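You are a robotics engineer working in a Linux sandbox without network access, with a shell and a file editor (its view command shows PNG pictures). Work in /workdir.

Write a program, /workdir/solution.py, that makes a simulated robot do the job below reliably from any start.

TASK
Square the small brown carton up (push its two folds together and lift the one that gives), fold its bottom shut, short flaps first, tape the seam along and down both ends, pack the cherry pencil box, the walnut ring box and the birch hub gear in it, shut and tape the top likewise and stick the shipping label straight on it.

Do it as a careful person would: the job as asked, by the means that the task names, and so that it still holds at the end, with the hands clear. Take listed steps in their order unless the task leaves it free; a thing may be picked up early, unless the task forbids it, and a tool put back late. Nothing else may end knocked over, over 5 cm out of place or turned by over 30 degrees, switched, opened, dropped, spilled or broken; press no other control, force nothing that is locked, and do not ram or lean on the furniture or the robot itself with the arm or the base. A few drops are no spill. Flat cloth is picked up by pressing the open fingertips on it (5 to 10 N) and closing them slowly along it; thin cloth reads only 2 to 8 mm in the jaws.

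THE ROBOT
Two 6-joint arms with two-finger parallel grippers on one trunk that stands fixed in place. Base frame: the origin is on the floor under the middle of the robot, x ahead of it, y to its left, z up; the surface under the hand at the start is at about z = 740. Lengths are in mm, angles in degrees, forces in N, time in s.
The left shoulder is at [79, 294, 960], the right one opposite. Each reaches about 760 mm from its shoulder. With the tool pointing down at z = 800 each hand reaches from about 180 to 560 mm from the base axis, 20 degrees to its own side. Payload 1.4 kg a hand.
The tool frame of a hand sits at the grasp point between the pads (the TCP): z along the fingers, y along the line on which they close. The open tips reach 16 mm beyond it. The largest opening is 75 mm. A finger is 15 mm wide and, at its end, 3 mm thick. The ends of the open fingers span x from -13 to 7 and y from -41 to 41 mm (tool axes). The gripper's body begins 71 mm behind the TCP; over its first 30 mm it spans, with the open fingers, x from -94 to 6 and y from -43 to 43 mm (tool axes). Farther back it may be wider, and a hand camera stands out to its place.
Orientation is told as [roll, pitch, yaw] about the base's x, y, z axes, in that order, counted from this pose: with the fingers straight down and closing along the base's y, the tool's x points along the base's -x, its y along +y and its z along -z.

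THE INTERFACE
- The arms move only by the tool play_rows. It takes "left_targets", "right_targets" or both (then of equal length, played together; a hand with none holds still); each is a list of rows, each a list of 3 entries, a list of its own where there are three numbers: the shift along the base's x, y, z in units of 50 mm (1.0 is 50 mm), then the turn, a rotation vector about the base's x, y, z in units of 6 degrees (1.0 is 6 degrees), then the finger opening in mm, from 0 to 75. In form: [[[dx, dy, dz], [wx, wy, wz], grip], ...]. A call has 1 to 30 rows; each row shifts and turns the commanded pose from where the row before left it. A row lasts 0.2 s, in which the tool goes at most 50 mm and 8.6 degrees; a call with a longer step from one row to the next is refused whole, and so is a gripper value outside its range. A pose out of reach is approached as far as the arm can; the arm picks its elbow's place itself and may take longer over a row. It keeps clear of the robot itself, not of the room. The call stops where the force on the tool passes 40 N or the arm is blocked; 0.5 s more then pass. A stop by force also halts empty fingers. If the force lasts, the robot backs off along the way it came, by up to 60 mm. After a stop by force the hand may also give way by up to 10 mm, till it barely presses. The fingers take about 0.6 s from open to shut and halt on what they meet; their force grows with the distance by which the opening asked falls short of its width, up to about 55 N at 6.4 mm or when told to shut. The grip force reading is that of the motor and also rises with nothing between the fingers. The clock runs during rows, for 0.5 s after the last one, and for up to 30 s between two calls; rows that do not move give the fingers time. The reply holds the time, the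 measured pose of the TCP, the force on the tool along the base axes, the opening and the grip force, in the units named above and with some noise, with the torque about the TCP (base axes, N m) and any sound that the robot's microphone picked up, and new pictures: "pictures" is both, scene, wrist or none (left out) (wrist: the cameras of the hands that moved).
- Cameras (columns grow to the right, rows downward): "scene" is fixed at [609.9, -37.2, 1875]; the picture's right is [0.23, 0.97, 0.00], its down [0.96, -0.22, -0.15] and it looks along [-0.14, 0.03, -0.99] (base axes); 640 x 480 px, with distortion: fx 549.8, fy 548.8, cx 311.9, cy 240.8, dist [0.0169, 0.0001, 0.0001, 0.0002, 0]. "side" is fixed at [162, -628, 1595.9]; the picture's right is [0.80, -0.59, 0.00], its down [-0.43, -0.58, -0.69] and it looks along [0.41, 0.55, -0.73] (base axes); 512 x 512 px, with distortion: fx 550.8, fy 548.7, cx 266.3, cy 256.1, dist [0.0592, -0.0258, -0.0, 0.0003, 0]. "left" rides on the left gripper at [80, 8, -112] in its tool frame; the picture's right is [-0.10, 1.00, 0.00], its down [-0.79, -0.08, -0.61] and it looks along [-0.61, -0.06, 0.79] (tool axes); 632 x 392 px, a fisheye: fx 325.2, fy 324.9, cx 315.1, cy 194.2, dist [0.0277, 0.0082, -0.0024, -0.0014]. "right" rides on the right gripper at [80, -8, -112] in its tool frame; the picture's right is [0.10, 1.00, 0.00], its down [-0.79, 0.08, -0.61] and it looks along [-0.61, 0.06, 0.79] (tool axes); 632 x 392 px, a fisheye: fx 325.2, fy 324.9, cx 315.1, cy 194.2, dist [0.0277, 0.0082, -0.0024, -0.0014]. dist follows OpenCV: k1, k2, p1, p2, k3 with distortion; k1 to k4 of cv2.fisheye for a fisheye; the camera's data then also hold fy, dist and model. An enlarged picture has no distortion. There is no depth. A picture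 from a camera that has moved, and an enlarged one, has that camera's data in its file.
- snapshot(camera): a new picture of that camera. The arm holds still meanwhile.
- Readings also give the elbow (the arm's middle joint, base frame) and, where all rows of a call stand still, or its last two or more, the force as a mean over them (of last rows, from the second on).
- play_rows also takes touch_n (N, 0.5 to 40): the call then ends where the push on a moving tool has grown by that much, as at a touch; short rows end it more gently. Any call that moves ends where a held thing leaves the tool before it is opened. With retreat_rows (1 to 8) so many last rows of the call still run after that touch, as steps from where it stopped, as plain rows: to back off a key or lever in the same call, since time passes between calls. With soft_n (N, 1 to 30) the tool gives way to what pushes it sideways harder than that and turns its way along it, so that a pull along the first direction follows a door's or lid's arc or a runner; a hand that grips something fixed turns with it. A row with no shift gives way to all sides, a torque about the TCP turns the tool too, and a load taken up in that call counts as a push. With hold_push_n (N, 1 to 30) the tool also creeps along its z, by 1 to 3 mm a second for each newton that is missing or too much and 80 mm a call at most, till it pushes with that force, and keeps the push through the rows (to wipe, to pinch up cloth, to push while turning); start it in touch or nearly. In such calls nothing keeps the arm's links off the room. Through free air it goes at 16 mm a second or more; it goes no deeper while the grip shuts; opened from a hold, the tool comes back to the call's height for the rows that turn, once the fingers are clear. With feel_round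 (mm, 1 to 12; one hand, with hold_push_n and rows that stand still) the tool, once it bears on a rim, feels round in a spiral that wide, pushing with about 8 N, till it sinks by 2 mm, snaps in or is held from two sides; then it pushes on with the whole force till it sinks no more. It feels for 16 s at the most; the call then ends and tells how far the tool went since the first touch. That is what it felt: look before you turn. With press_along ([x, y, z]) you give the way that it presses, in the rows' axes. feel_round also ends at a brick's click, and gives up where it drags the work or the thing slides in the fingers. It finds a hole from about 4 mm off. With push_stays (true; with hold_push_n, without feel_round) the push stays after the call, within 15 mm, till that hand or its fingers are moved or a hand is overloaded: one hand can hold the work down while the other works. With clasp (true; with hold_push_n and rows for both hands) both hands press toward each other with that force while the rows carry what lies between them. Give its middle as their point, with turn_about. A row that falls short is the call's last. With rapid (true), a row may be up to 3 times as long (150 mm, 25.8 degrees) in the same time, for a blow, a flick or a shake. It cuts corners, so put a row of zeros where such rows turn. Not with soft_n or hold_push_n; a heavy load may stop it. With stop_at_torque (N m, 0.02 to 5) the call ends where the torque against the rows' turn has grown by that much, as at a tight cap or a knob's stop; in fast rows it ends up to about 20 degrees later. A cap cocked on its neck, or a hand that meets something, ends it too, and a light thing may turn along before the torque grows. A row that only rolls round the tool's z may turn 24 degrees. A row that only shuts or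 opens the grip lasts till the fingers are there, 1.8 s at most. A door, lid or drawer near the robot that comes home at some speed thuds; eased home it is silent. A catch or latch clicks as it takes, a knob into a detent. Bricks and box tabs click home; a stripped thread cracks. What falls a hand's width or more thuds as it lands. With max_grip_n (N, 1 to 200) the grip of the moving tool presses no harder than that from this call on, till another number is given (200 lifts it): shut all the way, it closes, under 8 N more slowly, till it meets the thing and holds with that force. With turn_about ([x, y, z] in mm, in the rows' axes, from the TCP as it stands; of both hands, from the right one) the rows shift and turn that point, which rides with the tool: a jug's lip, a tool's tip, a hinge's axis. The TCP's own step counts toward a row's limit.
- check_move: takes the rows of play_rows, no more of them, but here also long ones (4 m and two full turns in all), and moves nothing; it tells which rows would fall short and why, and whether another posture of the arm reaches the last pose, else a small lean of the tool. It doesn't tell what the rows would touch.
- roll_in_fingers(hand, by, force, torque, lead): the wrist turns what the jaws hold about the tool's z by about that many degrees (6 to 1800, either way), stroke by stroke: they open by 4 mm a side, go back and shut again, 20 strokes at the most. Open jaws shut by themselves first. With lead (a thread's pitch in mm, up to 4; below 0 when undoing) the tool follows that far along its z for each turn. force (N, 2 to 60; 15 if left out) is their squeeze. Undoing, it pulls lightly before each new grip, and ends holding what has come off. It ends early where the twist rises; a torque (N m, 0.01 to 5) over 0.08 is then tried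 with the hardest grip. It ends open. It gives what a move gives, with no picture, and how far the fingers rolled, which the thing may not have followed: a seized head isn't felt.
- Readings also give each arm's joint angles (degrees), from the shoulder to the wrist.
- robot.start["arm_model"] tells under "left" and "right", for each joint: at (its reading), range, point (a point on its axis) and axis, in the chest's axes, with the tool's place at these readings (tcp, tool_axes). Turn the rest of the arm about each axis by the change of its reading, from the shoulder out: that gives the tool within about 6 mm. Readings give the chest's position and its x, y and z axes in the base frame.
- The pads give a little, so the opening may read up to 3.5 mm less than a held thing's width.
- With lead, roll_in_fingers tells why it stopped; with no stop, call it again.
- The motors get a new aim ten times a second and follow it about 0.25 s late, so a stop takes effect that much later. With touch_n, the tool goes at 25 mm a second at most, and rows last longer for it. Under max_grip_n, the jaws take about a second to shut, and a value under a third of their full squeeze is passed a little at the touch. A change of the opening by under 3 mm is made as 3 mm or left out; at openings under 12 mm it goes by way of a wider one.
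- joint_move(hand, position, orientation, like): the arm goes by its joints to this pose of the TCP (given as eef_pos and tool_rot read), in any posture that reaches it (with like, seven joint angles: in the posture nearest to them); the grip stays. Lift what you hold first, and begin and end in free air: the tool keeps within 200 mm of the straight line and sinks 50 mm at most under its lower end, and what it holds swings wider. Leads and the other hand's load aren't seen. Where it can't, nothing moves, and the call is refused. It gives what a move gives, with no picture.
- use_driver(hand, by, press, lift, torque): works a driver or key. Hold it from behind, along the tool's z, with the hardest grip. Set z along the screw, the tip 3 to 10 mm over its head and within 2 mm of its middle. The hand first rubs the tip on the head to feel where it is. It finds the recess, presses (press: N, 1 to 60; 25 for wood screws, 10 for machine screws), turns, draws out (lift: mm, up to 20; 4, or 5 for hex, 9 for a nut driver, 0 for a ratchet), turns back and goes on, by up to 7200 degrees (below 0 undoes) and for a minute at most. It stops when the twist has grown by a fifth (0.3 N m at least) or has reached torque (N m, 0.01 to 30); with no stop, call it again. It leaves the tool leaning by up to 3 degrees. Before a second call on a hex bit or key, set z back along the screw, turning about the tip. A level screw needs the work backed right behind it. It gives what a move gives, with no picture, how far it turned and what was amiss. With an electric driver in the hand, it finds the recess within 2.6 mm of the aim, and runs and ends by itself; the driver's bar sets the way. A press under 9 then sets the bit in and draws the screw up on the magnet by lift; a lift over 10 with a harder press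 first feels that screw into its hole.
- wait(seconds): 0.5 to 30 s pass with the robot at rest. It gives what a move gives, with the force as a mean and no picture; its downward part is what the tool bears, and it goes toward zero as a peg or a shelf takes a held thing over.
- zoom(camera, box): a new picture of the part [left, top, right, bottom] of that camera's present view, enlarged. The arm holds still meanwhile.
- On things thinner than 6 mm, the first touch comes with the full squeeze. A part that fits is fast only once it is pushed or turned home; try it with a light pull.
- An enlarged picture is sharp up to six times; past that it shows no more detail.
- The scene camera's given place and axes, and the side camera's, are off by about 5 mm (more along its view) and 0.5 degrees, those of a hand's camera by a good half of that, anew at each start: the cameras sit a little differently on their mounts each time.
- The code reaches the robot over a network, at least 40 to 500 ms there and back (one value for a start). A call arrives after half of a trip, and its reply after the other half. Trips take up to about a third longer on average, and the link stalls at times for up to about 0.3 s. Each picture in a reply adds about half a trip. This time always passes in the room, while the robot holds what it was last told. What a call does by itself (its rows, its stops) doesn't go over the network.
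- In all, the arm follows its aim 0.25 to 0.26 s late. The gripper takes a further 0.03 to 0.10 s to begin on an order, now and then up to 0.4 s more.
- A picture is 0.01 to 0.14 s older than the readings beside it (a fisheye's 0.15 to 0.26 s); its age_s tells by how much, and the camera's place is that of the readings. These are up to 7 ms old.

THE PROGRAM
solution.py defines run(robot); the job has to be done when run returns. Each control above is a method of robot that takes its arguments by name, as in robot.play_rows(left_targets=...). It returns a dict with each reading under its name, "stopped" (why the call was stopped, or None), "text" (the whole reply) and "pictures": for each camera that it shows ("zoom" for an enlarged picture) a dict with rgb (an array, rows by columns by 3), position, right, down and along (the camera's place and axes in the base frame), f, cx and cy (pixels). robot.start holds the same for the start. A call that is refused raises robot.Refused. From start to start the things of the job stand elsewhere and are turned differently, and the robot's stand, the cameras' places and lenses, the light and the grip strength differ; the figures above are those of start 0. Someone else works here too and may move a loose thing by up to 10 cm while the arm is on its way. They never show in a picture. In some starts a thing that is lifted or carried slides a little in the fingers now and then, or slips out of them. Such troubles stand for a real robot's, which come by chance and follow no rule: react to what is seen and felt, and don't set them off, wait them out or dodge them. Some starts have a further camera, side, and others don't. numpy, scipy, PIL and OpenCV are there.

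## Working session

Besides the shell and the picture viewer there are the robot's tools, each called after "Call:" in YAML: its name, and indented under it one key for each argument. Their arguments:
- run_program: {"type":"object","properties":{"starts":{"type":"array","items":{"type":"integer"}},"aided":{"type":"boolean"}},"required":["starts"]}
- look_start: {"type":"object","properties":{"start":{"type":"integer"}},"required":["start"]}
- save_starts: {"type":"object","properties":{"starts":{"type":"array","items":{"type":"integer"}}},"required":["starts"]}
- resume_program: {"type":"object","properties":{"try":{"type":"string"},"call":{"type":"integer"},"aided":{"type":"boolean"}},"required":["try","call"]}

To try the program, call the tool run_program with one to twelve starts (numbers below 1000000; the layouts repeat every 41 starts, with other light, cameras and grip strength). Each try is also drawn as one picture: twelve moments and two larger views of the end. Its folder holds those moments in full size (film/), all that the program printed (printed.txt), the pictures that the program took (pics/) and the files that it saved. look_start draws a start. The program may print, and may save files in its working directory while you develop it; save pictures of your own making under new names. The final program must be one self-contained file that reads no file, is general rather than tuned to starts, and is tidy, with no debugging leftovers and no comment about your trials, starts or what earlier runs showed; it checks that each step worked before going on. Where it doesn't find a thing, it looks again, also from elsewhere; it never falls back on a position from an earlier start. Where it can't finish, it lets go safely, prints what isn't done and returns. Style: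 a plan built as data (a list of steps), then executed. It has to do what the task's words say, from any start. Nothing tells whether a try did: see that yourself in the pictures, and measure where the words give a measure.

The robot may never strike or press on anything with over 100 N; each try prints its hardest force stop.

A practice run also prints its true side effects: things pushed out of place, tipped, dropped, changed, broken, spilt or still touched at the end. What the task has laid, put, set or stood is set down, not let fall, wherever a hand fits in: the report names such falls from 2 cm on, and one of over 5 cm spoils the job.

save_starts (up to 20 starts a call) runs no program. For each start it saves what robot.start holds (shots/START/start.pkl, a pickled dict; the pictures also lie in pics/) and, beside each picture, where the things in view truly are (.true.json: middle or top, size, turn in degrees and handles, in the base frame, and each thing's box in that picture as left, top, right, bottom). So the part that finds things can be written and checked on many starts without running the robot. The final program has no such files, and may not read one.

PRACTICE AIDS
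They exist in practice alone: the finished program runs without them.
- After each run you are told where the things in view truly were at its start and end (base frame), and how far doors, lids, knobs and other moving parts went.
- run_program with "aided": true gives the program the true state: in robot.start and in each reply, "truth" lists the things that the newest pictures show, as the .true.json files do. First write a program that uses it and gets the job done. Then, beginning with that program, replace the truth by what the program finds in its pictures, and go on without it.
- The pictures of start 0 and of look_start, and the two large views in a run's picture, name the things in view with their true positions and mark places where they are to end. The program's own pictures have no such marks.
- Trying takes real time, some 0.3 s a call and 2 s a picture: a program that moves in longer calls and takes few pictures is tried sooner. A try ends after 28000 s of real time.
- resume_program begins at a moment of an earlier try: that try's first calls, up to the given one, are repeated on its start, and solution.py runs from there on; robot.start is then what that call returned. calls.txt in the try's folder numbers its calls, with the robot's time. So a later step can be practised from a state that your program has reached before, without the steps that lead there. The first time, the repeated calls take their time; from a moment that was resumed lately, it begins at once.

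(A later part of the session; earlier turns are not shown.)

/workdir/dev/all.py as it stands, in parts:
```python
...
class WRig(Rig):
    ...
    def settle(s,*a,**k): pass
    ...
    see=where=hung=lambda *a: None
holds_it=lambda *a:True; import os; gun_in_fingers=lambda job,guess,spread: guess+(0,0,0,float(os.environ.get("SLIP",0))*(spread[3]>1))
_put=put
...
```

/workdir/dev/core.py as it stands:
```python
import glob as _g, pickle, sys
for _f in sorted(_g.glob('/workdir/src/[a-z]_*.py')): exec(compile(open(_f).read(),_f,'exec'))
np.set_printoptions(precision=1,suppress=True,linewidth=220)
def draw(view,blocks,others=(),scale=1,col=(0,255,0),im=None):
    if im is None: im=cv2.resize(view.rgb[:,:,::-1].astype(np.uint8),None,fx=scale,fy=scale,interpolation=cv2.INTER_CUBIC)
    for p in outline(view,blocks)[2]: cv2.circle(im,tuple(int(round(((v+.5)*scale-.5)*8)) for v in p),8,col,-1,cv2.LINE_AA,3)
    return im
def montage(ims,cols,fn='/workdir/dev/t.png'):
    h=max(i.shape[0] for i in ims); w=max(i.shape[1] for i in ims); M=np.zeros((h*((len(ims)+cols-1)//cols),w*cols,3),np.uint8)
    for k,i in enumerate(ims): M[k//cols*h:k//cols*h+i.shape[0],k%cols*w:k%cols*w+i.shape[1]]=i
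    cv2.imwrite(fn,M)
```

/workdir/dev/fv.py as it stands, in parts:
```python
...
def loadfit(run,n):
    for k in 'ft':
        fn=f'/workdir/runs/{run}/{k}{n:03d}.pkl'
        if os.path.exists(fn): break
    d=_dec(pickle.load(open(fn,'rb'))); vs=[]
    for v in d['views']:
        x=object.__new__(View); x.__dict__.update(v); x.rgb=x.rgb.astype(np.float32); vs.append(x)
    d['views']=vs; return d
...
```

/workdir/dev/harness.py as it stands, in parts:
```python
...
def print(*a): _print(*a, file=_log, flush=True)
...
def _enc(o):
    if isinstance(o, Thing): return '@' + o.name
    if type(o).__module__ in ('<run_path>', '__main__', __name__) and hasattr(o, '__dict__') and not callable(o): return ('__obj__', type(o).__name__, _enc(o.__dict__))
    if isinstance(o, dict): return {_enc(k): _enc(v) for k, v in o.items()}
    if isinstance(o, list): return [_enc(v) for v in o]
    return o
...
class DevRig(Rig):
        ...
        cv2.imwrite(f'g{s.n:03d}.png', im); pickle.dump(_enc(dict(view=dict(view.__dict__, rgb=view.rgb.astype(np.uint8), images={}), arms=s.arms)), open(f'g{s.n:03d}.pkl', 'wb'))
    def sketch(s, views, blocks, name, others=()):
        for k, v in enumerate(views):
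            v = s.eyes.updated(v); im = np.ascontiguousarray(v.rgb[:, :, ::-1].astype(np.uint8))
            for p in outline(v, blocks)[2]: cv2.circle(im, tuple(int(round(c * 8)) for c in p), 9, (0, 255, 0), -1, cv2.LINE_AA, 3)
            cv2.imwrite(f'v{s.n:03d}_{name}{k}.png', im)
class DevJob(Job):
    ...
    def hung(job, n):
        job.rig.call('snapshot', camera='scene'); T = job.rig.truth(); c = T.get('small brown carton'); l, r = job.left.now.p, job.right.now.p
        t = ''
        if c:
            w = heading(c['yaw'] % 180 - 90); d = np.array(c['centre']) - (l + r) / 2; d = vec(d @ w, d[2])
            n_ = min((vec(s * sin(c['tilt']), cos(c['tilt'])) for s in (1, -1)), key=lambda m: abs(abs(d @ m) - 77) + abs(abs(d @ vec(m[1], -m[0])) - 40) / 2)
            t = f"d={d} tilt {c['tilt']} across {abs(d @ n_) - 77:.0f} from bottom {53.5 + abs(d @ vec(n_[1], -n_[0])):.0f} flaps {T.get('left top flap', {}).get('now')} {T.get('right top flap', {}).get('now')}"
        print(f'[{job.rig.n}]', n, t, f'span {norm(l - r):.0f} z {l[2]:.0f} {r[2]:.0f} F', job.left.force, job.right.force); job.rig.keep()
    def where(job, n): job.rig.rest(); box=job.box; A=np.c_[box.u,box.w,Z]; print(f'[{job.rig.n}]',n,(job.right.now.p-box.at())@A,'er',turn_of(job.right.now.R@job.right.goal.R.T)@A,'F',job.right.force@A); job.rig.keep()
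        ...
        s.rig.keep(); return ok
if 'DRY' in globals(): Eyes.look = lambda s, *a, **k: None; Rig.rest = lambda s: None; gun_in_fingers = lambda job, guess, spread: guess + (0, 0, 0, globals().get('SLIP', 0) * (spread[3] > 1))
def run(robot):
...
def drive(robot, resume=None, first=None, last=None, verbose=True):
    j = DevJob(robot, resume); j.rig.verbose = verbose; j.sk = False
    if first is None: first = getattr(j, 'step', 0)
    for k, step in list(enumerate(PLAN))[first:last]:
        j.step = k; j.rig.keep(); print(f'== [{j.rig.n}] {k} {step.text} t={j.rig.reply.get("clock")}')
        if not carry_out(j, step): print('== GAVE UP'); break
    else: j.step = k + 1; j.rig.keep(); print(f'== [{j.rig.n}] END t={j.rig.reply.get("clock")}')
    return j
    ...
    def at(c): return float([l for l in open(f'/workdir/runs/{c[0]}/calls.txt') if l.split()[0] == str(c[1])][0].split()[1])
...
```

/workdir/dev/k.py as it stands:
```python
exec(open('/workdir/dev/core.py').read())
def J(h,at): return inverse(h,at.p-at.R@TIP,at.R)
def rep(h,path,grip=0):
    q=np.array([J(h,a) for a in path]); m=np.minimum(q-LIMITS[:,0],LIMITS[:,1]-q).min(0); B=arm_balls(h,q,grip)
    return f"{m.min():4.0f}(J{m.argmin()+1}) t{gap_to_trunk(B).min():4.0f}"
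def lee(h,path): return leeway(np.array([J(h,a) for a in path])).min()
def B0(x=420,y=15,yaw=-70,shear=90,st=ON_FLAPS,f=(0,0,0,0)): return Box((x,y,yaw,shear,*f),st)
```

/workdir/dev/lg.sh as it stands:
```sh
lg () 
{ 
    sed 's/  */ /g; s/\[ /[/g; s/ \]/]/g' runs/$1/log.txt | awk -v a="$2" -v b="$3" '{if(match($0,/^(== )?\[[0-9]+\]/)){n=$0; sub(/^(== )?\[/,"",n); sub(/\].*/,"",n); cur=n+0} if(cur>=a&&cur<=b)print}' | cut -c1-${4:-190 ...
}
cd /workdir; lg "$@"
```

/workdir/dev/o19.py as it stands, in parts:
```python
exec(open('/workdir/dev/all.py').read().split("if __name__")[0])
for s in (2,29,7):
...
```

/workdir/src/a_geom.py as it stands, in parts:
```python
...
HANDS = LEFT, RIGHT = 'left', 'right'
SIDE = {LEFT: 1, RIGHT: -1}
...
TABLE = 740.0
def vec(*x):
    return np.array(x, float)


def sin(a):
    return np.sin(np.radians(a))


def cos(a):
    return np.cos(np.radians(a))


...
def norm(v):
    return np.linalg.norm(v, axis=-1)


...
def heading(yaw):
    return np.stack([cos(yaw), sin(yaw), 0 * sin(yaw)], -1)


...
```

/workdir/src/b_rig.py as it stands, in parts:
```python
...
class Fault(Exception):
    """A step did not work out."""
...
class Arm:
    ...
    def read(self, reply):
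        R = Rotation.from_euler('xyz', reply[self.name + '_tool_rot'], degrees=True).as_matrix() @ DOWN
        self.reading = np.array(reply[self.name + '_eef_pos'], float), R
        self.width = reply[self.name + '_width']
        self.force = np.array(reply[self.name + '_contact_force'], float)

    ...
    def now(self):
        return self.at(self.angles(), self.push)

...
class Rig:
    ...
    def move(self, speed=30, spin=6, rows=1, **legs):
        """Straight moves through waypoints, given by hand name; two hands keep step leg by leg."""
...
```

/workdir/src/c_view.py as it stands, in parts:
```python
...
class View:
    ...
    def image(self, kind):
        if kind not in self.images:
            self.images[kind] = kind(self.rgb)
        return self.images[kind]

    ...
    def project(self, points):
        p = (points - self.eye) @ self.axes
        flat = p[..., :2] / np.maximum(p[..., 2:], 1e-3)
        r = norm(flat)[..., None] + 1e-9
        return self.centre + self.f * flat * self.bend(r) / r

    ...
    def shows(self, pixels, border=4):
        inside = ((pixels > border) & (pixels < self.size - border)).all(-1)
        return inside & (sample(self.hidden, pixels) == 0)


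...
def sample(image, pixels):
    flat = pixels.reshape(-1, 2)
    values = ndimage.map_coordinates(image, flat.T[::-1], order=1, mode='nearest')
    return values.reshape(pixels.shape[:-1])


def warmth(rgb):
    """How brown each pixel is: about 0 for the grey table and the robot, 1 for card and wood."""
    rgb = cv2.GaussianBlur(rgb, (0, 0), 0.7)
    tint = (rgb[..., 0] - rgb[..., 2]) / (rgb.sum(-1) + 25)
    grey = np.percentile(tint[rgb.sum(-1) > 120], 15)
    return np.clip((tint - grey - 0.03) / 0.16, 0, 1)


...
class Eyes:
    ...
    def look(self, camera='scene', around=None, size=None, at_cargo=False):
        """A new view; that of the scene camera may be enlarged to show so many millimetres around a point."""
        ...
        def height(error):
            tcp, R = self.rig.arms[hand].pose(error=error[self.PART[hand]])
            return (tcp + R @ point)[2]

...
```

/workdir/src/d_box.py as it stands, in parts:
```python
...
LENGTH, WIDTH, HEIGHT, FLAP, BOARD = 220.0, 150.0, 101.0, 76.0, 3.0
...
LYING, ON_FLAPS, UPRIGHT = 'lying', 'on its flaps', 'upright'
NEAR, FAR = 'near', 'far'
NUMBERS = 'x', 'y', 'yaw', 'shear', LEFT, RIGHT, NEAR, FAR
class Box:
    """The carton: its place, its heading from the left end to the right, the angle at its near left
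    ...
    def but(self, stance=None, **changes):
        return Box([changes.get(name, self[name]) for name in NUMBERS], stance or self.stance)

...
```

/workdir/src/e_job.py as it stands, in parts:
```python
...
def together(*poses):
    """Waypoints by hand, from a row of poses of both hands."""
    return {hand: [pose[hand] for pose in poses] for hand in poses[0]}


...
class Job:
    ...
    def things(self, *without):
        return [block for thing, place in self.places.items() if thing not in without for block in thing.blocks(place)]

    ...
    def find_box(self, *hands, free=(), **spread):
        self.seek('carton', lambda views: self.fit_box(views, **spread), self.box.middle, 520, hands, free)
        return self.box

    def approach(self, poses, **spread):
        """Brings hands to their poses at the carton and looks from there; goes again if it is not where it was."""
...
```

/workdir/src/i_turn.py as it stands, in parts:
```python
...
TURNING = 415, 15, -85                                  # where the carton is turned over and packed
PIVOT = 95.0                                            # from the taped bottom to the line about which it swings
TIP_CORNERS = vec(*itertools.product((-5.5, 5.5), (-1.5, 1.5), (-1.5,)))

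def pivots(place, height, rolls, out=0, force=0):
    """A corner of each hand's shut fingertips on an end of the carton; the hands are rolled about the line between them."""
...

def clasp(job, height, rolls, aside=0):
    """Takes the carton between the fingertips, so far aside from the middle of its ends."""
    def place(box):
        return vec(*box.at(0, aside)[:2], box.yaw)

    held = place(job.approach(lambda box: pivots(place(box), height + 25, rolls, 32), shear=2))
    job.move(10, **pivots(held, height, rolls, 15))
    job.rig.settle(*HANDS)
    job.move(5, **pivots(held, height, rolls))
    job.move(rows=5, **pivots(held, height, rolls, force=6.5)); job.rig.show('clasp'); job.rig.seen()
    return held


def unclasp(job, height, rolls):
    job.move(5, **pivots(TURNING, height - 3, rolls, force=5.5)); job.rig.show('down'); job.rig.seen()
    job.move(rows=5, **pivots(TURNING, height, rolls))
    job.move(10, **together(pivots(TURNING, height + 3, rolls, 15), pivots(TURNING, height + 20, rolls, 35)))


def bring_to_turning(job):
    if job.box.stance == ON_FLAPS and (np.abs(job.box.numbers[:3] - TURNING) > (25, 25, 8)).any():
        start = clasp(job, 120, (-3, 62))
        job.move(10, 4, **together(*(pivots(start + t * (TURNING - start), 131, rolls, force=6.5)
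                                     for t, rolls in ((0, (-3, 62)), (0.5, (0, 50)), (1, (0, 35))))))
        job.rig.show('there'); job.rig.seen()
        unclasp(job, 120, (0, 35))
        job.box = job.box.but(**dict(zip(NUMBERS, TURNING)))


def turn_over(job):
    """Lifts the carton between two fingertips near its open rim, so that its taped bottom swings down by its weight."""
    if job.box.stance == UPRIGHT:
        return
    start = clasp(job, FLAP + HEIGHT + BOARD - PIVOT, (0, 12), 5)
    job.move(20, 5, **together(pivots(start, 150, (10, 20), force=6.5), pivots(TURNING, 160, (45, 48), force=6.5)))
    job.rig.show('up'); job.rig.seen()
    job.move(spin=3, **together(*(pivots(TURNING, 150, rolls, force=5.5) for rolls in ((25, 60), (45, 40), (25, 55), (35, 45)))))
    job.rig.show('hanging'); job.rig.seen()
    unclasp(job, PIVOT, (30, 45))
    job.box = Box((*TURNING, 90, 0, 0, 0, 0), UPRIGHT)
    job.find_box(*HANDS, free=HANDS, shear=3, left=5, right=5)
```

```bash
cd /workdir; cat src/h_tape.py src/d_things.py
```

```text
# ----------------------------------------------------------------------------- the tape gun

ROLLER, ROLLER_RADIUS = vec(141.5, -50.5, 31), 12.0
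WALL, TOP = LENGTH / 2 + BOARD + ROLLER_RADIUS, BOARD / 2 + ROLLER_RADIUS      # where its middle is as it rolls
FOR_TURNING = [Hold(RIGHT, GUN, (x, -17.5, z), tool(0, lean), worth=worth) for x, z, lean, worth in
               ((-60, 8, 32, 25), (-55, 9, 16, 15), (-59, 13, 0, 8), (-77, 13, -12, 2))]
FOR_TAPING = Hold(RIGHT, GUN, (-47, -17.5, 9), aim(tan(15) * X - Z, X))


def place_for_gun(job, hold):
    """The place nearest to the gun's own where the right hand can leave it by this hold and take it for taping."""
    home, others = job.taken[GUN][0], job.blocks(GUN)
    places = [shift + a * Z + home for shift in grid(165, 15) for a in range(0, 91, 6)]

    def cost(place):
        return norm((place - home) * LEVEL + (turn(place[2] * Z) - turn(home[2] * Z)) @ GUN.middle) + (place - home)[2] / 4

    for place in sorted(places, key=cost):
        if min(h.ease(job, place, []) for h in (FOR_TAPING, hold)) > 3:
            balls = GUN.cover(place)
            if (min(block.gap(balls) for block in others) > 15 and job.margin(balls[:, :3]).min() > 10
                    and min(h.ease(job, place, others) for h in (FOR_TAPING, hold)) > 3):
                return place
    raise Fault('there is no room to turn the tape gun')


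def turn_gun(job):
    """Turns the gun on the table, since the wrist cannot roll far enough to take it for taping as it lies."""
    if FOR_TAPING.ease(job, job.places[GUN], job.blocks(GUN)) < 3:
        hold = pick(job, *FOR_TURNING)
        put(job, hold, place_for_gun(job, hold))
        job.park(RIGHT)


def return_gun(job):
    home = with_room(job, GUN, job.taken[GUN][0])
    if norm(job.places[GUN] - job.taken[GUN][0]) > 20:
        ease = [min(hold.ease(job, home, job.blocks(GUN)), 0) for hold in FOR_TURNING]
        put(job, pick(job, *(hold for hold, e in zip(FOR_TURNING, ease) if e > max(ease) - 4)), home)
        job.park(RIGHT)


def gun_in_fingers(job, guess, spread):
    """How the right hand's camera sees the gun: shifted from where the hold has it, and tipped about the pads."""
    view, (tcp, R) = job.eyes.look(RIGHT, at_cargo=True), job.right.pose()

    def model(numbers):
        hold = FOR_TAPING.slipped(numbers[:3], numbers[3] * Y)
        return [Block(tcp + R @ hold.in_hand(block.c), 2 * block.half, R @ hold.R.T @ block.axes) for block in GUN.shape]

    s, _, ((shown, on_edge),) = fit([view], model, guess, spread, np.zeros((6, 0)), GUN.kind)
    job.rig.gunlog(view, model, guess + spread * s, shown, on_edge)
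    if on_edge < max(12, shown / 2):
        raise Fault('the tape gun is not to be seen in the fingers')
    return guess + spread * s


def take_gun(job):
    """Hangs the gun beside the carton. Its weight tips it in the fingers on the way, which is measured."""
    job.park(RIGHT)
    grasp(job, FOR_TAPING)
    before = gun_in_fingers(job, np.zeros(4), vec(4, 3, 3, 0.3))
    job.right.point = lift(job, FOR_TAPING).in_hand(ROLLER)
    job.go(right=rolling(job, WALL + 35, 45, 0, STILL))
    check_hold(job, FOR_TAPING)
    slip = gun_in_fingers(job, before, vec(3, 0.5, 0.7, 5)) - before
    job.held = FOR_TAPING.slipped(slip[:3], slip[3] * Y)
    job.right.point = job.held.in_hand(ROLLER)
    if abs(slip[3]) > 15 or norm(slip[:3]) > 15:
        raise Fault('the tape gun has slipped in the fingers')


def rolling(job, along, up, lean=0, push=None, rocked=(0, 0, 0)):
    """The gun hanging over the seam with its roller here, its handle leaning toward the left end."""
    box = job.box
    across = box.w if up > 0 else box.s
    down = sin(lean) * np.cross(across, Z) - cos(lean) * Z
    return At(box.at(along, 0, up), turn(vec(*rocked)) @ aim(-across, down) @ job.held.R, None, push)


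def roll(job, speed, *poses):
    job.move(speed, right=[rolling(job, *pose) for pose in poses])


def press_roller(job, along, up, lean, push):
    """Presses the roller on a face and rocks it until the tape takes; returns by how much it is rocked then.
    Where it comes to rest tells how far off it was believed to be."""
    arm, way = job.right, unit(push)
    ahead = np.cross(job.box.w, way)
    for k, angle in enumerate((0, 3, -3, 6, -6, 0)):
        at = rolling(job, along, up, lean, push * (1 + 0.3 * (k > 0)), angle * ahead)
        at.p = at.p + k * ahead
        if arm.leeway(at) > 0 or not angle:
            job.move(rows=4, right=at)
            job.rig.rest()
        if 'rip' in job.rig.heard:
            break
    beyond = (arm.now.p - at.p) @ way
    print('   beyond', k, beyond, arm.now.p - at.p)
    if abs(beyond) > 22:
        raise Fault('the roller does not bear on the carton')
    arm.point = arm.point - beyond * way @ arm.now.R
    return angle * ahead


def on_far_edge(box, up=0, push=STILL):
    return At(box.at(-62, 56, 5 + up), aim(tan(52) * box.u - tan(37) * box.w - Z, -box.u), 0, push)


def start_tape(job):
    push = -6 * job.box.u
    job.rig.heard.clear()
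    roll(job, 15, (WALL + 22, 0), (WALL + 18, -52))
    job.rig.settle(RIGHT)
    roll(job, 5, (WALL + 2, -52))
    rocked = press_roller(job, WALL, -52, 0, push)
    roll(job, 6, (WALL, -45, 0, push, rocked), (WALL, -7, 0, push, rocked)); job.see('wall')
    if 'rip' not in job.rig.heard:
        raise Fault('the tape does not take')


def tape_top(job):
    box = job.box
    job.move(rows=2, right=At(push=STILL))
    job.rig.heard.clear()
    roll(job, 5, (WALL + 1, 6), (WALL - 7, TOP + 2), (WALL - 21, TOP + 2)); job.where('over')
    rocked = press_roller(job, WALL - 21, TOP, 0, -7 * Z)
    roll(job, 8, (WALL - 28, TOP, 0, -7 * Z, rocked), (45, TOP, 0, -9 * Z, rocked)); job.see('top')
    job.move(rows=3, left=At(push=STILL))
    job.move(15, left=[raised(job.left.goal, 25), on_far_edge(box, 25)])
    job.move(6, left=on_far_edge(box))
    job.move(rows=4, left=on_far_edge(box, 0, -17 * Z)); job.rig.show('edge'); job.rig.seen()
    roll(job, 10, (-30, TOP, 25, -7 * Z, rocked), (22 - WALL, TOP, 50, -6 * Z, rocked)); job.see('end',-90)


def tape_left_end(job):
    push = 5.5 * job.box.u
    job.move(rows=2, right=At(push=STILL))
    job.rig.heard.clear()
    roll(job, 5, (7 - WALL, TOP + 2, 55), (-WALL - 3, 5, 55), (-WALL - 2, -10, 55)); job.where('round')
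    rocked = press_roller(job, -WALL, -10, 55, push); job.see('left',-110)
    job.rig.seen()
    roll(job, 6, (-WALL, -17, 55, push, rocked), (-WALL, -52, 55, push, rocked)); job.see('down',-110)


def cut_tape(job):
    """Tips the gun until its blade bites."""
    u = job.box.u
    job.rig.heard.clear()
    for lean in (22, 12, 4):
        roll(job, 6, (-WALL, -54, lean + 20, 2.5 * u), (-WALL - 3, -55, lean + 11, u), (-WALL - 12, -55, lean, STILL)); job.where('22')
        roll(job, 12, (-WALL - 35, -45, lean - 7))
        if 'snap' in job.rig.heard:
            roll(job, 12, (-WALL - 35, 0, 15)); job.rig.seen()
            return
    raise Fault('the tape is not cut')


def lay_gun_down(job):
    job.move(rows=3, left=At(push=STILL))
    job.move(left=backed(job.left.goal, 70))
    job.box = job.box.but(**dict.fromkeys(NUMBERS[4:], 90))
    job.park(LEFT)
    put(job, job.held, job.taken[GUN][-1])
    job.park(RIGHT)


def check_shut(job):
    box = job.find_box(free=HANDS, states=({}, {NEAR: 48, FAR: 48}, {NEAR: 48}, {FAR: 48}), shear=2, near=4, far=4)
    if min(box[NEAR], box[FAR]) < 70:
        raise Fault('the flaps have sprung open')

# ----------------------------------------------------------------------------- the other things

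class Thing:
    """Something that lies on the table at a place (x, y, yaw). All else is given in its own axes: the blocks
    whose outline shows in a kind of image, the blocks and balls that cover it, and how wide it is in the jaws."""

    def __init__(self, name, kind, shape, bulk=None, balls=None, width=0, weight=0, middle=(0, 0, 0), period=360, sketch=None):
        self.name, self.kind, self.shape, self.bulk, self.balls = name, kind, shape, bulk or shape, np.array(balls)
        self.width, self.weight, self.middle, self.period = width, weight, vec(*middle), period
        self.sketch = sketch or shape
        self.span = 2 * max(norm(block.c[:2]) + norm(block.half[:2]) for block in self.shape)

    def model(self, place):
        return set_down(self.shape, *place)

    def rough(self, place):
        return set_down(self.sketch, *place)

    def blocks(self, place):
        return set_down(self.bulk, *place)

    def cover(self, place):
        return laid(self.balls, place)


def laid(balls, places):
    places = np.asarray(places, float)
    return placed(balls, places * LEVEL + TABLE * Z, turn(places[..., 2:] * Z))


def standing(x, y, size):
    return Block((x, y, size[2] / 2), size)


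GUN = Thing('tape gun', redness, [Block((-89, -17.5, 29), (127, 21, 30)), *drum((36, 8.5, 54), 37.5, 1)],
            [standing(-89, -17.5, (128, 22, 46)), *drum((36, 8.5, 29), 54, 58, n=4), standing(122, -36, (64, 54, 58))],
            [(x, -17.5, 29, 19) for x in (-137, -110, -80, -50)] + [(141.5, -50.5, z, 13) for z in (14, 31, 48)]
            + [(36 + 30 * cos(a), 8.5 + 30 * sin(a), 31, 28) for a in range(0, 360, 60)] + [(110, -25, 22, 22)],
            width=22, weight=3.8, middle=(25, 0, 30))
PENCIL_BOX = Thing('pencil box', warmth, [standing(0, 0, (150, 48, 34))],
                   balls=[(x, 0, 17, 29) for x in range(-54, 55, 27)], width=48, weight=1, middle=(0, 0, 17), period=180)
RING_BOX = Thing('ring box', warmth, [standing(0, 0, (52, 52, 40))],
                 balls=[(0, 0, 20, 38)], width=52, weight=0.5, middle=(0, 0, 20), period=90)
GEAR = Thing('hub gear', faint_warmth, [Block((0, 0, 6), (54, 4.5, 12), turn(a * Z)) for a in range(0, 180, 30)]
             + drum((0, 0, 6), 19, 12, n=4) + drum((0, 0, 14), 12.5, 28, n=4), drum((0, 0, 14), 28, 28, n=4),
             balls=[(0, 0, 10, 29)], width=53, weight=0.2, middle=(0, 0, 8), period=30, sketch=drum((0, 0, 8), 24, 16, n=3))
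LABEL = Thing('label', paleness, [Block((0, 0, 75), (114, 76, 0.4))], [standing(28, 0, (120, 122, 74)), standing(-44, 0, (28, 76, 76))])
FLAT_CARTON = Thing('carton', warmth, [standing(0, 0, (373, 253, 8))], period=180,
                    balls=[(182.5 * x / 6, 122.5 * y / 4, 4, 4) for x in range(-6, 7) for y in range(-4, 5) if abs(x) == 6 or abs(y) == 4])
PLACARD = Thing('placard', lightness, [Block((-21, 0, 130), (1, 421, 300), turn(30 * Y))],
                [Block((x, 0, 130), (4, 424, 304), turn(lean * Y)) for x, lean in ((-21, 30), (76, -10))] + [standing(3, 0, (198, 424, 10))])
TABLE_TOP = Thing('table', coolness, [Block((0, 0, 0), (700, 1200, 0.2))])
WALLS = [standing(0, 700, (3000, 200, 1500)), standing(450, 0, (200, 3000, 1500))]
ITEMS = PENCIL_BOX, RING_BOX, GEAR
```

```bash
cd /workdir; ls runs | tail -22; for r in runs/092*; do echo $r $(grep -c . $r/log.txt) $(grep "^== " $r/log.txt | tail -2 | cut -c1-70 | tr '\n' ' '); done; cat dev/fv.py dev/st.py; ls runs/092_start56 | head -30; ls runs/092_start56/pics | wc -l
```

```text
088_start22
089_start22
090_start22
091_start1
091_start25
091_start35
091_start5
092_start41
092_start42
092_start43
092_start48
092_start50
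092_start53
092_start56
092_start59
092_start66
092_start67
092_start74
092_start76
093_start53
094_start50
095_start53
runs/092_start41 210 == [390] 14 turn the carton over t=None == GAVE UP
runs/092_start42 195 == [327] 11 tape the bottom's seam along and down both ends t=600.0 == GAVE UP
runs/092_start43 182 == [347] 11 tape the bottom's seam along and down both ends t=583.8 == GAVE UP
runs/092_start48 195 == [334] 11 tape the bottom's seam along and down both ends t=521.0 == GAVE UP
runs/092_start50 180 == [361] 11 tape the bottom's seam along and down both ends t=582.3 == GAVE UP
runs/092_start53 231 == [395] 15 pack the hub gear t=None == GAVE UP
runs/092_start56 381 == [755] 26 draw the hands clear t=None == [755] END t=None
runs/092_start59 154 == [273] 11 tape the bottom's seam along and down both ends t=504.0 == GAVE UP
runs/092_start66 375 == [684] 22 put the tape gun back t=None == GAVE UP
runs/092_start67 246 == [432] 11 tape the bottom's seam along and down both ends t=747.2 == GAVE UP
runs/092_start74 20 == [43] 3 move the goods out of the way t=82.7 == GAVE UP
runs/092_start76 169 == [329] 11 tape the bottom's seam along and down both ends t=555.4 == GAVE UP
# view the pictures of a logged fit: fv.py run call [call..]
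exec(open('/workdir/dev/core.py').read())
import os,re
src=open('/workdir/dev/harness.py').read(); exec(src[src.index('THINGS ='):src.index('class DevRig')])
def loadfit(run,n):
    for k in 'ft':
        fn=f'/workdir/runs/{run}/{k}{n:03d}.pkl'
        if os.path.exists(fn): break
    d=_dec(pickle.load(open(fn,'rb'))); vs=[]
    for v in d['views']:
        x=object.__new__(View); x.__dict__.update(v); x.rgb=x.rgb.astype(np.float32); vs.append(x)
    d['views']=vs; return d
ALL={t.name:t for t in (*ITEMS,LABEL,GUN,FLAT_CARTON)}
if __name__=='__main__':
    ims=[]
    for n in map(int,sys.argv[2:]):
        d=loadfit(sys.argv[1],n); blocks=d['box'].plates() if 'box' in d else ALL[d['thing']].model(d['place'])
        for v in d['views']:
            im=draw(v,blocks); im[v.hidden>0]=(im[v.hidden>0]*(1,1,.7)+(0,0,60)).astype(np.uint8); cv2.putText(im,str(n),(5,25),0,.8,(0,255,255),2); ims.append(cv2.resize(im,None,fx=.8,fy=.8,interpolation=cv2.INTER_AREA))
    montage(ims,min(3,len(ims)) if len(ims)!=4 else 2)
# load a logged state offline: job = state(run, call)
exec(open('/workdir/dev/k.py').read())
_h=open('/workdir/dev/harness.py').read(); exec(_h[_h.index('THINGS ='):_h.index('class DevRig')])
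class FR: Refused=RuntimeError
def state(run,n):
    st=load_states(run); n=max(k for k in st if k<=n); d=_dec(pickle.loads(st[n])); FR.start=pickle.load(open(f'/workdir/shots/0/start.pkl','rb'))
    r=Rig(FR); r.arms=d['arms']; r.left,r.right=r.arms[LEFT],r.arms[RIGHT]; j=Job(r); j.__dict__.update(d['mem'].get('job',{})); return j
calls.txt
f043.pkl
f070.pkl
f083.pkl
f089.pkl
f094.pkl
f108.pkl
f113.pkl
f126.pkl
f132.pkl
f141.pkl
f146.pkl
f160.pkl
f164.pkl
f201.pkl
f212.pkl
f223.pkl
f239.pkl
f250.pkl
f318.pkl
f324.pkl
f345.pkl
f364.pkl
f380.pkl
f420.pkl
f459.pkl
f484.pkl
f494.pkl
f500.pkl
f511.pkl
438
```

```bash
cd /workdir; cat > dev/t1.py <<'E'
import sys; sys.argv=sys.argv[:1]; __name__='x'
exec(open('/workdir/dev/fv.py').read())
import glob
ims=[]
for run in ('092_start41','092_start53','092_start56','092_start66','094_start50'):
    for fn in sorted(glob.glob(f'/workdir/runs/{run}/f*.pkl')):
        n=int(fn[-7:-4]); d=loadfit(run,n); b=d['box']
        if b.shear<70: continue
        if not (b[NEAR]==90 and d['spread'].get('near')==4 and d['spread'].get('shear')==2 and d['spread'].get('far')==4 or b.stance==UPRIGHT and abs(b.yaw+85)<1): continue
        v=d['views'][0]; rgb=cv2.GaussianBlur(v.rgb,(0,0),1)
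        P=np.array([b.at(a,c,3) for a in np.linspace(-90,90,10) for c in (-12,12)]); Q=np.array([b.at(a,c,3) for a in np.linspace(-90,90,10) for c in (-50,50)])
        col=lambda P:np.median(np.array([sample(rgb[...,k],v.project(P)) for k in range(3)]),1)
        t=lambda c:(c[0]-c[2])/(c.sum()+25)
        tint=(rgb[...,0]-rgb[...,2])/(rgb.sum(-1)+25); grey=np.percentile(tint[rgb.sum(-1)>120],15)
        print(run,n,b.stance,col(P),'%.2f'%(t(col(P))-grey),col(Q),'%.2f'%(t(col(Q))-grey),'%.2f'%grey)
        ims.append(cv2.resize(v.rgb[:,:,::-1].astype(np.uint8),None,fx=.5,fy=.5))
montage(ims,5)
E
python3 dev/t1.py
```

```text
092_start41 390 on its flaps [164.8 107.4  50.7] 0.33 [155.4 123.8  87.2] 0.18 -0.00
092_start53 342 on its flaps [203.7 136.9  58.5] 0.34 [189.9 155.2 107.5] 0.17 0.01
092_start53 391 upright [160.2 131.3  90.7] 0.16 [158.9 128.4  89.4] 0.17 0.01
092_start53 395 upright [170.1 147.1 104.9] 0.17 [156.6 140.  101.4] 0.15 -0.02
092_start56 318 on its flaps [160.  107.7  55.5] 0.30 [146.6 118.8  83.1] 0.17 -0.00
092_start56 364 upright [99.1 82.5 59.1] 0.15 [86.3 71.5 53.3] 0.14 -0.00
092_start56 621 upright [164.8 111.1  56.1] 0.31 [151.2 123.1  85.6] 0.17 -0.00
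092_start66 375 on its flaps [243.3 214.3 188.6] 0.10 [181.  153.3 110.5] 0.17 -0.02
092_start66 424 upright [149.9 130.2  98.2] 0.15 [74.8 60.3 41.2] 0.19 -0.02
092_start66 684 upright [239.3 209.9 184.7] 0.10 [178.8 151.2 108.4] 0.17 -0.02
094_start50 429 on its flaps [214.3 150.2  73.1] 0.31 [198.1 165.  116. ] 0.17 -0.00
```

View /workdir/dev/t.png

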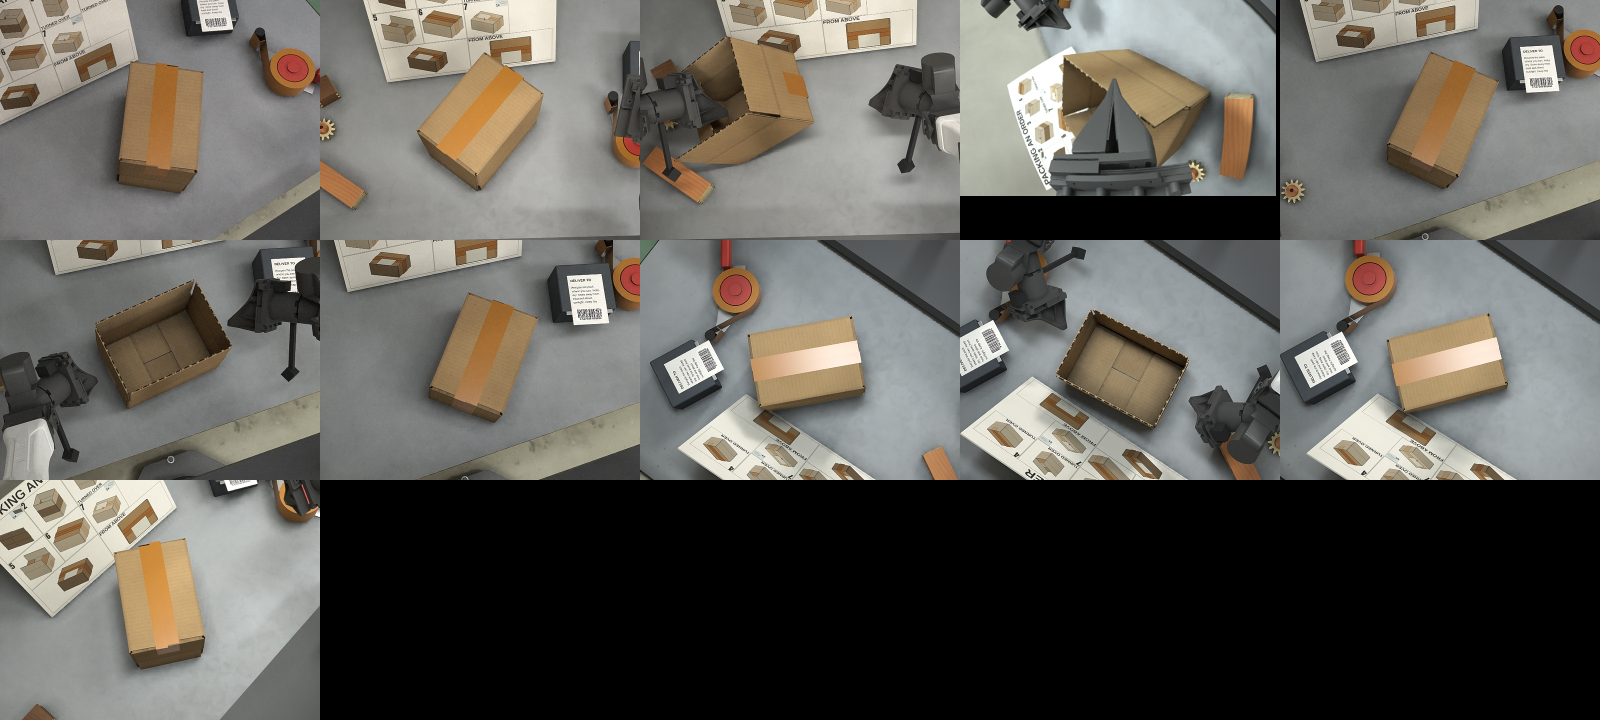

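```bash
cd /workdir; python3 - <<'E'
s=open('src/i_turn.py').read()
a=s.index('def clasp(')
s=s[:a]+'''def clasp(job, height, rolls, aside=0):
    """Takes the carton between the fingertips, so far aside from the middle of its ends."""
    def place(box):
        return vec(*box.at(0, aside)[:2], box.yaw)

    held = place(job.approach(lambda box: pivots(place(box), height + 25, rolls, 32), shear=2))
    job.move(10, **pivots(held, height, rolls, 15))
    job.rig.settle(*HANDS)
    job.move(5, **pivots(held, height, rolls))
    job.move(rows=5, **pivots(held, height, rolls, force=CLASP)); job.hung('clasp')
    return held


def carry(job, *poses):
    job.move(12, 4, **together(*poses)); job.hung('carry')
    if norm(job.left.now.p - job.right.now.p) < LENGTH - 15:
        raise Fault('the carton is not between the fingertips')


def unclasp(job, height, rolls):
    job.move(5, **pivots(TURNING, height - 3, rolls, force=CLASP - 1)); job.hung('down')
    job.move(rows=5, **pivots(TURNING, height, rolls))
    job.move(10, **together(pivots(TURNING, height + 3, rolls, 15), pivots(TURNING, height + 20, rolls, 35)))
    job.box = job.box.but(**dict(zip(NUMBERS, TURNING)))


def bring_to_turning(job):
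    def ease(rolls):
        return min(job.ease(hand, [at], 0, []) for height, out in ((120, 0), (145, 32))
                   for hand, at in pivots(job.box.numbers[:3], height, rolls, out).items())

    if job.box.stance == ON_FLAPS and (np.abs(job.box.numbers[:3] - TURNING) > (25, 25, 8)).any():
        rolls = max((vec(left, right) for left in (-3, -10, 5) for right in range(50, 80, 4)), key=ease)
        start = clasp(job, 120, rolls)
        carry(job, *(pivots(start + t * (TURNING - start), 131, rolls + t * ((0, 35) - rolls), force=CLASP) for t in (0, 0.5, 1)))
        unclasp(job, 120, (0, 35))


def tape_bearing(job, height):
    """By what angle from straight down the hands' cameras see the tape on the ends, round a line at this height."""
    u, w, angles = heading(TURNING[2]), heading(TURNING[2] + 90), np.arange(-180, 180, 10)
    ring = vec(*TURNING[:2], TABLE + height) + vec(58, 66, 74)[:, None, None] * (np.outer(sin(angles), w) - np.outer(cos(angles), Z))
    seen = []
    for hand in HANDS:
        view = job.eyes.look(hand)
        pixels = view.project(ring - SIDE[hand] * (LENGTH / 2 + BOARD) * u)
        seen += [np.where(view.shows(pixels), sample(view.image(orangeness), pixels), 0)]; job.rig.ringlog(view, pixels, hand)
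    score = ndimage.convolve1d(np.mean(seen, (0, 1)), vec(1, 2, 3, 2, 1) / 9, mode='wrap')
    print('   bearing', angles[score.argmax()], score.max() * 100, np.round(score * 100))
    return angles[score.argmax()] if score.max() > 0.1 else 90


def turn_over(job):
    """Lifts the carton between two fingertips near its open rim, so that its taped bottom swings down by its weight.
    Rolling the hands against each other frees it where it sticks."""
    if job.box.stance == ON_FLAPS:
        start = clasp(job, FLAP + HEIGHT + BOARD - PIVOT, (0, 12), 5)
        carry(job, pivots(start, HANGING, (10, 20), force=CLASP), pivots(TURNING, HANGING, (45, 48), force=CLASP))
        for force in CLASP - vec(0, 0, 0.5, 1, 1.5):
            carry(job, *(pivots(TURNING, HANGING, rolls, force=force) for rolls in ((25, 60), (45, 40), (30, 48))))
            if abs(tape_bearing(job, HANGING)) < 25:
                break
        unclasp(job, PIVOT, (30, 48))
        tape_bearing(job, PIVOT)
        job.box = Box((*TURNING, 90, 0, 0, 0, 0), UPRIGHT)
    job.find_box(*HANDS, free=HANDS, shear=3, left=5, right=5)
'''
s=s.replace("PIVOT = 95.0                                            # from the taped bottom to the line about which it swings\n",
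"PIVOT, HANGING = 88.0, 134.0                            # the line about which it swings: above its taped bottom, above the table\nCLASP = 9.0\n")
open('src/i_turn.py','w').write(s)
s=open('src/c_view.py').read()
s=s.replace('''def warmth(rgb):
    """How brown each pixel is: about 0 for the grey table and the robot, 1 for card and wood."""
    rgb = cv2.GaussianBlur(rgb, (0, 0), 0.7)
    tint = (rgb[..., 0] - rgb[..., 2]) / (rgb.sum(-1) + 25)
    grey = np.percentile(tint[rgb.sum(-1) > 120], 15)
    return np.clip((tint - grey - 0.03) / 0.16, 0, 1)
''','''def tint(rgb):
    """How much redder than blue each pixel is, counted from the grey of the table and the robot."""
    rgb = cv2.GaussianBlur(rgb, (0, 0), 0.7)
    excess = (rgb[..., 0] - rgb[..., 2]) / (rgb.sum(-1) + 25)
    return excess - np.percentile(excess[rgb.sum(-1) > 120], 15)


def warmth(rgb):
    """Card and wood against grey things."""
    return np.clip((tint(rgb) - 0.03) / 0.16, 0, 1)


def orangeness(rgb):
    """Tape against card."""
    return np.clip((tint(rgb) - 0.23) / 0.07, 0, 1)
''')
open('src/c_view.py','w').write(s)
s=open('dev/harness.py').read()
s=s.replace("    def sketch(s, views","""    def ringlog(s, view, px, hand):
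        im = np.ascontiguousarray(view.rgb[:, :, ::-1].astype(np.uint8)); cv2.imwrite(f'r{s.n:03d}_raw.png', im)
        for p, ok in zip(px[1], view.shows(px[1])): cv2.circle(im, tuple(int(round(c * 8)) for c in np.clip(p, -999, 999)), 12, (0, 255, 0) if ok else (0, 0, 255), -1, cv2.LINE_AA, 3)
        cv2.imwrite(f'r{s.n:03d}.png', im); pickle.dump(_enc(dict(view=dict(view.__dict__, rgb=view.rgb.astype(np.uint8), images={}), px=px, hand=hand)), open(f'r{s.n:03d}.pkl', 'wb'))
    def sketch(s, views""")
s=s.replace("Rig.rest = lambda s: None;","Rig.rest = lambda s: None; tape_bearing = lambda *a: 0;")
open('dev/harness.py','w').write(s)
s=open('dev/all.py').read()
s=s.replace("holds_it=lambda *a:True;","tape_bearing=lambda *a:0; holds_it=lambda *a:True;")
open('dev/all.py','w').write(s)
E
cat dev/x.sh; grep -n "^\[36[0-9]\]\|^\[37[0-2]\]\|== " runs/092_start53/log.txt | tail -12 | cut -c1-170; python3 dev/all.py 0 3 25 33 | cut -c1-300
```

```text
#!/bin/bash
cd /workdir; cat src/[a-z]_*.py dev/harness.py dev/e.py > solution.py; python3 -m py_compile solution.py
70:== [158] 7 crease the right short flap t=None
77:== [173] 8 crease the left short flap t=316.7
86:== [191] 9 turn the tape gun for the taping t=343.4
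91:== [215] 10 fold the bottom shut, short flaps first, and take the tape gun t=387.6
143:== [283] 11 tape the bottom's seam along and down both ends t=502.2
167:== [329] 12 lay the tape gun down t=None
168:== [340] 13 see that the bottom stays shut t=602.3
171:== [342] 14 turn the carton over t=None
182:[361] down t=632.9
186:[370] fit True [411.7 14.3 -83.7 90.8 89.9 89.9 87.4 88.7] d=[-3.3 -0.7 1.3 0.2] cnt=[[234, 207], [154, 108], [109, 101]] |s|=2.4 err [-3.2 -0.1 0.5] 0.3
208:== [395] 15 pack the hub gear t=None
231:== GAVE UP
 0 [435, -50][432, -55] ringL[280,360,0] tapeR[404,-488,30] |  
 3 [435, -20][432, -55] pencL[420,320,0] ringL[420,420,0] hubL[520,420,0] tapeR[370,-521,22] |  
25 [410, -30][402, -55] hubL[360,360,0] tapeR[329,-342,42] | make_room l:penc=5 | stand_on_flaps C:plac=9 
33 [410, 20][402, -55] hubL[420,340,0] ringL[320,340,0] pencL[520,320,-90] tapeR[307,-523,10] | make_room l:wall=6 | turn_gun r:labe=1 
```

```bash
cd /workdir; cat > dev/e.py <<'E'
def exp(robot):
    drive(robot, ('092_start53', 370), 14, 15)
E
dev/x.sh; cat dev/sum.sh dev/l2.sh
```

```text
#!/bin/bash
# per start: faults and where it ended
cd /workdir; n=${1:-$(ls -d runs/* | sort | tail -1 | sed 's/runs.//; s/_.*//')}
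for d in $(ls -d runs/${n}_* | sort -t t -k3 -n); do echo "## $d"; grep -E "^(==|Could|The |Trace|.*Error|   \[[0-9]+\] >>)" $d/log.txt | grep -v "\[.stops so far: [0-9]*.\]" | awk '/^== \[/{last=$0; next} {if(last!="")print last; last=""; print} END{if(last!="")print last}' | cut -c1-${2:-200}; done
#!/bin/bash
cd /workdir; r=$(ls runs | sort | tail -1); bash dev/lg.sh ${1:-$r} ${2:-0} ${3:-9999} ${4:-150} | sed 's/er=\[[^]]*\]//; s/q=\[.*//; s/\b[a-z]*f=-*0 //g'
```

Call:
resume_program:
  try: "092_start53"
  call: 370
  aided: true

```text
start 53: the program ran to its end; ended at 703 s after 52 calls; force stops 0; side effects: none; picture: runs/096_start53/film.png
truly, at the start (base frame, mm): small brown carton middle [301.0, -55.0, 742.0], turned -78.0 degrees; cherry pencil box middle [311.0, 286.0, 757.0], turned -125.0 degrees; small brown carton inside top [258.0, -64.0, 818.0], turned -78.0 degrees; walnut ring box middle [242.0, 129.0, 760.0], turned 155.0 degrees; birch hub gear middle [437.0, 222.0, 754.0], turned 91.0 degrees; shipping label middle [537.0, -467.0, 815.0], turned -94.0 degrees; small brown carton back wall middle [332.0, -201.0, 751.0], turned to 178.0 degrees (shut 90.0, open 0.0); small brown carton back bottom flap middle [245.0, -220.0, 751.0], turned to 0.0 degrees (shut 90.0, open 0.0); small brown carton right wall middle [339.0, -236.0, 744.0], turned to 2.0 degrees (shut 90.0, open 0.0); small brown carton left top flap middle [377.0, -3.0, 748.0], turned to 0.0 degrees (shut 90.0, open 0.0); small brown carton left wall middle [294.0, -20.0, 748.0], turned to 2.0 degrees (shut 90.0, open 0.0); small brown carton right bottom flap middle [256.0, -253.0, 744.0], turned to -0.0 degrees (shut 90.0, open 0.0); small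 brown carton back top flap middle [419.0, -183.0, 751.0], turned to 0.0 degrees (shut 90.0, open 0.0); small brown carton front bottom flap middle [215.0, -73.0, 742.0], turned to 0.0 degrees (shut 90.0, open 0.0); small brown carton right top flap middle [423.0, -218.0, 744.0], turned to -0.0 degrees (shut 90.0, open 0.0); small brown carton left bottom flap middle [211.0, -38.0, 748.0], turned to 0.0 degrees (shut 90.0, open 0.0)
truly, at the end (base frame, mm): small brown carton middle [503.0, 25.0, 792.0], turned -83.0 degrees; cherry pencil box middle [311.0, 286.0, 757.0], turned -125.0 degrees; small brown carton inside top [427.0, 15.0, 748.0], turned -83.0 degrees; walnut ring box middle [538.0, 321.0, 760.0], turned 120.0 degrees; birch hub gear middle [445.0, 320.0, 754.0], turned 90.0 degrees; shipping label middle [537.0, -467.0, 815.0], turned -94.0 degrees; small brown carton left top flap middle [413.0, 127.0, 877.0], turned to 1.5 degrees (shut 90.0, open 0.0); small brown carton right top flap middle [441.0, -94.0, 877.0], turned to 0.8 degrees (shut 90.0, open 0.0); small brown carton right wall middle [441.0, -94.0, 793.0], turned to 90.7 degrees (shut 90.0, open 0.0); small brown carton left wall middle [413.0, 127.0, 793.0], turned to 90.7 degrees (shut 90.0, open 0.0); small brown carton right bottom flap middle [437.0, -56.0, 746.0], turned to 89.7 degrees (shut 90.0, open 0.0); small brown carton left bottom flap middle [417.0, 90.0, 746.0], turned to 89.7 degrees (shut 90.0, open 0.0); small brown carton back top flap middle [351.0, 8.0, 882.0], turned to -0.1 degrees (shut 90.0, open 0.0); small brown carton back wall middle [351.0, 8.0, 793.0], turned to 89.3 degrees (shut 90.0, open 0.0); small brown carton front top flap middle [503.0,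 25.0, 881.0], turned to 0.9 degrees (shut 90.0, open 0.0); small brown carton back bottom flap middle [388.0, 13.0, 742.0], turned to 89.9 degrees (shut 90.0, open 0.0)
truly, parts that move: small brown carton back wall turns from 90 (shut) to 0 (open) degrees: 178 at the start, 89.2 to 178 on the way, 89.3 at the end; small brown carton back bottom flap turns from 90 (shut) to 0 (open) degrees: 0 at the start, 0 to 90.2 on the way, 89.9 at the end; small brown carton right wall turns from 90 (shut) to 0 (open) degrees: 2 at the start, 2 to 90.8 on the way, 90.7 at the end; small brown carton left top flap turns from 90 (shut) to 0 (open) degrees: 0 at the start, -1 to 2.1 on the way, 1.5 at the end; small brown carton left wall turns from 90 (shut) to 0 (open) degrees: 2 at the start, 2 to 90.8 on the way, 90.7 at the end; small brown carton right bottom flap turns from 90 (shut) to 0 (open) degrees: -0 at the start, -0 to 89.9 on the way, 89.7 at the end; small brown carton back top flap turns from 90 (shut) to 0 (open) degrees: 0 at the start, -0.1 to 0 on the way, -0.1 at the end; small brown carton front bottom flap turns from 90 (shut) to 0 (open) degrees: 0 at the start, 0 to 90.2 on the way, 90.2 at the end
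```

```bash
cd /workdir; cut -c1-230 runs/096_start53/log.txt; cat > dev/rv.py <<'E'
exec(open('/workdir/dev/core.py').read())
import glob
ims=[cv2.resize(cv2.imread(f),None,fx=.7,fy=.7,interpolation=cv2.INTER_AREA) for r in sys.argv[1:] for f in sorted(glob.glob(f'/workdir/runs/{r}/r[0-9][0-9][0-9].png'))]
montage(ims,4 if len(ims)>4 else 2)
E
python3 dev/rv.py 096_start53
```

```text
== [370] 14 turn the carton over t=641.7
[376] fit True [411.7 14 -83.7 90.7 89.8 89.8 87.4 88.8] d=[0.1 -0.2 0.1 -0.1] cnt=[[235, 209], [123, 109], [115, 107]] |s|=1.0 err [-3.2 -0.3 0.5] 0.3
    C [339.0, 5.0, 866.0] yaw -84.0 tilt 90 bbf=90 fbf=90 lbf=90 rbf=90 ftf=1 ltf=-1 rtf=1 bw=89 lw=91 rw=91
[385] clasp d=[-77.9 36.5] tilt 90 across 1 from bottom 90 flaps -1.0 0.9 span 233 z 830 829 F [-1.1 10.5 0] [1.7 -9.8 1.7]
[387] carry d=[-80.4 -19.5] tilt 53 across -1 from bottom 86 flaps -1.0 0.9 span 233 z 873 864 F [2.7 8.4 -1.7] [5.4 -8.5 -2.3]
[389] carry d=[75.3 -52.8] tilt 86 across 2 from bottom 101 flaps -0.0 0.9 span 233 z 888 856 F [-3.9 7.7 1.2] [4.4 -8.5 -3.1]
   bearing -30 10.16223 [0 0 0 0 0 0 0 0 0 0 0 0 2 5 9 10 8 3 1 0 0 0 0 0 0 0 0 0 0 0 0 0 0 0 0 0]
[394] carry d=[75.1 -53.6] tilt 86 across 2 from bottom 102 flaps 0.4 0.9 span 233 z 890 854 F [-4.1 8.6 0.7] [4.5 -8.4 -3.6]
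   bearing -30 10.401538 [0 0 0 0 0 0 0 0 0 0 0 0 2 5 10 10 8 5 2 0 0 0 0 0 0 0 0 0 0 0 0 0 0 0 0 0]
[399] carry d=[73.8 -55.8] tilt 86 across 0 from bottom 104 flaps 1.3 0.9 span 233 z 888 856 F [-4.1 8.4 0.9] [4.4 -8.5 -4]
   bearing -30 5.5186057 [0 0 0 0 0 0 0 0 0 0 0 0 1 2 4 6 4 2 0 0 0 0 0 0 0 0 0 0 0 0 0 0 0 0 0 0]
[404] carry d=[78 -48] tilt 91 across 0 from bottom 103 flaps 2.1 0.9 span 233 z 887 857 F [-4.1 7.3 0.4] [4.5 -8.1 -3.1]
   bearing -30 3.0264423 [0 0 0 0 0 0 0 0 0 0 0 0 0 1 2 3 2 1 0 0 0 0 0 0 0 0 0 0 0 0 0 0 0 0 0 0]
[409] carry d=[78.2 -47.8] tilt 92 across 3 from bottom 99 flaps 1.6 0.9 span 233 z 886 855 F [-4.2 8.1 0.9] [5.8 -7.3 -4.2]
   bearing -30 1.7019653 [0 0 0 0 0 0 0 0 0 0 0 0 0 1 1 2 1 1 0 0 0 0 0 0 0 0 0 0 0 0 0 0 0 0 0 0]
[414] down d=[80.1 -44] tilt 90 across 3 from bottom 98 flaps 1.5 0.8 span 234 z 834 838 F [-0.1 7.2 2.8] [1 -8 5]
   bearing 10 9.837772 [0 0 0 0 0 0 0 0 0 0 0 0 0 0 0 0 2 5 9 10 8 5 2 1 0 0 0 0 0 0 0 0 0 0 0 0]
[422] fit True [422.8 15 -82.9 89.1 1.4 1.1 0.6 0.5] d=[7.8 0 2.1 -0.9] cnt=[[248, 215], [79, 73], [72, 63]] |s|=1.9 err [-4.1 -1.7 1.5] 0.1
    C [503.0, 25.0, 792.0] yaw -83.0 tilt 90 bbf=90 lbf=90 rbf=90 btf=-0 ftf=1 ltf=2 rtf=1 bw=89 lw=91 rw=91
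== [422] END t=None
```

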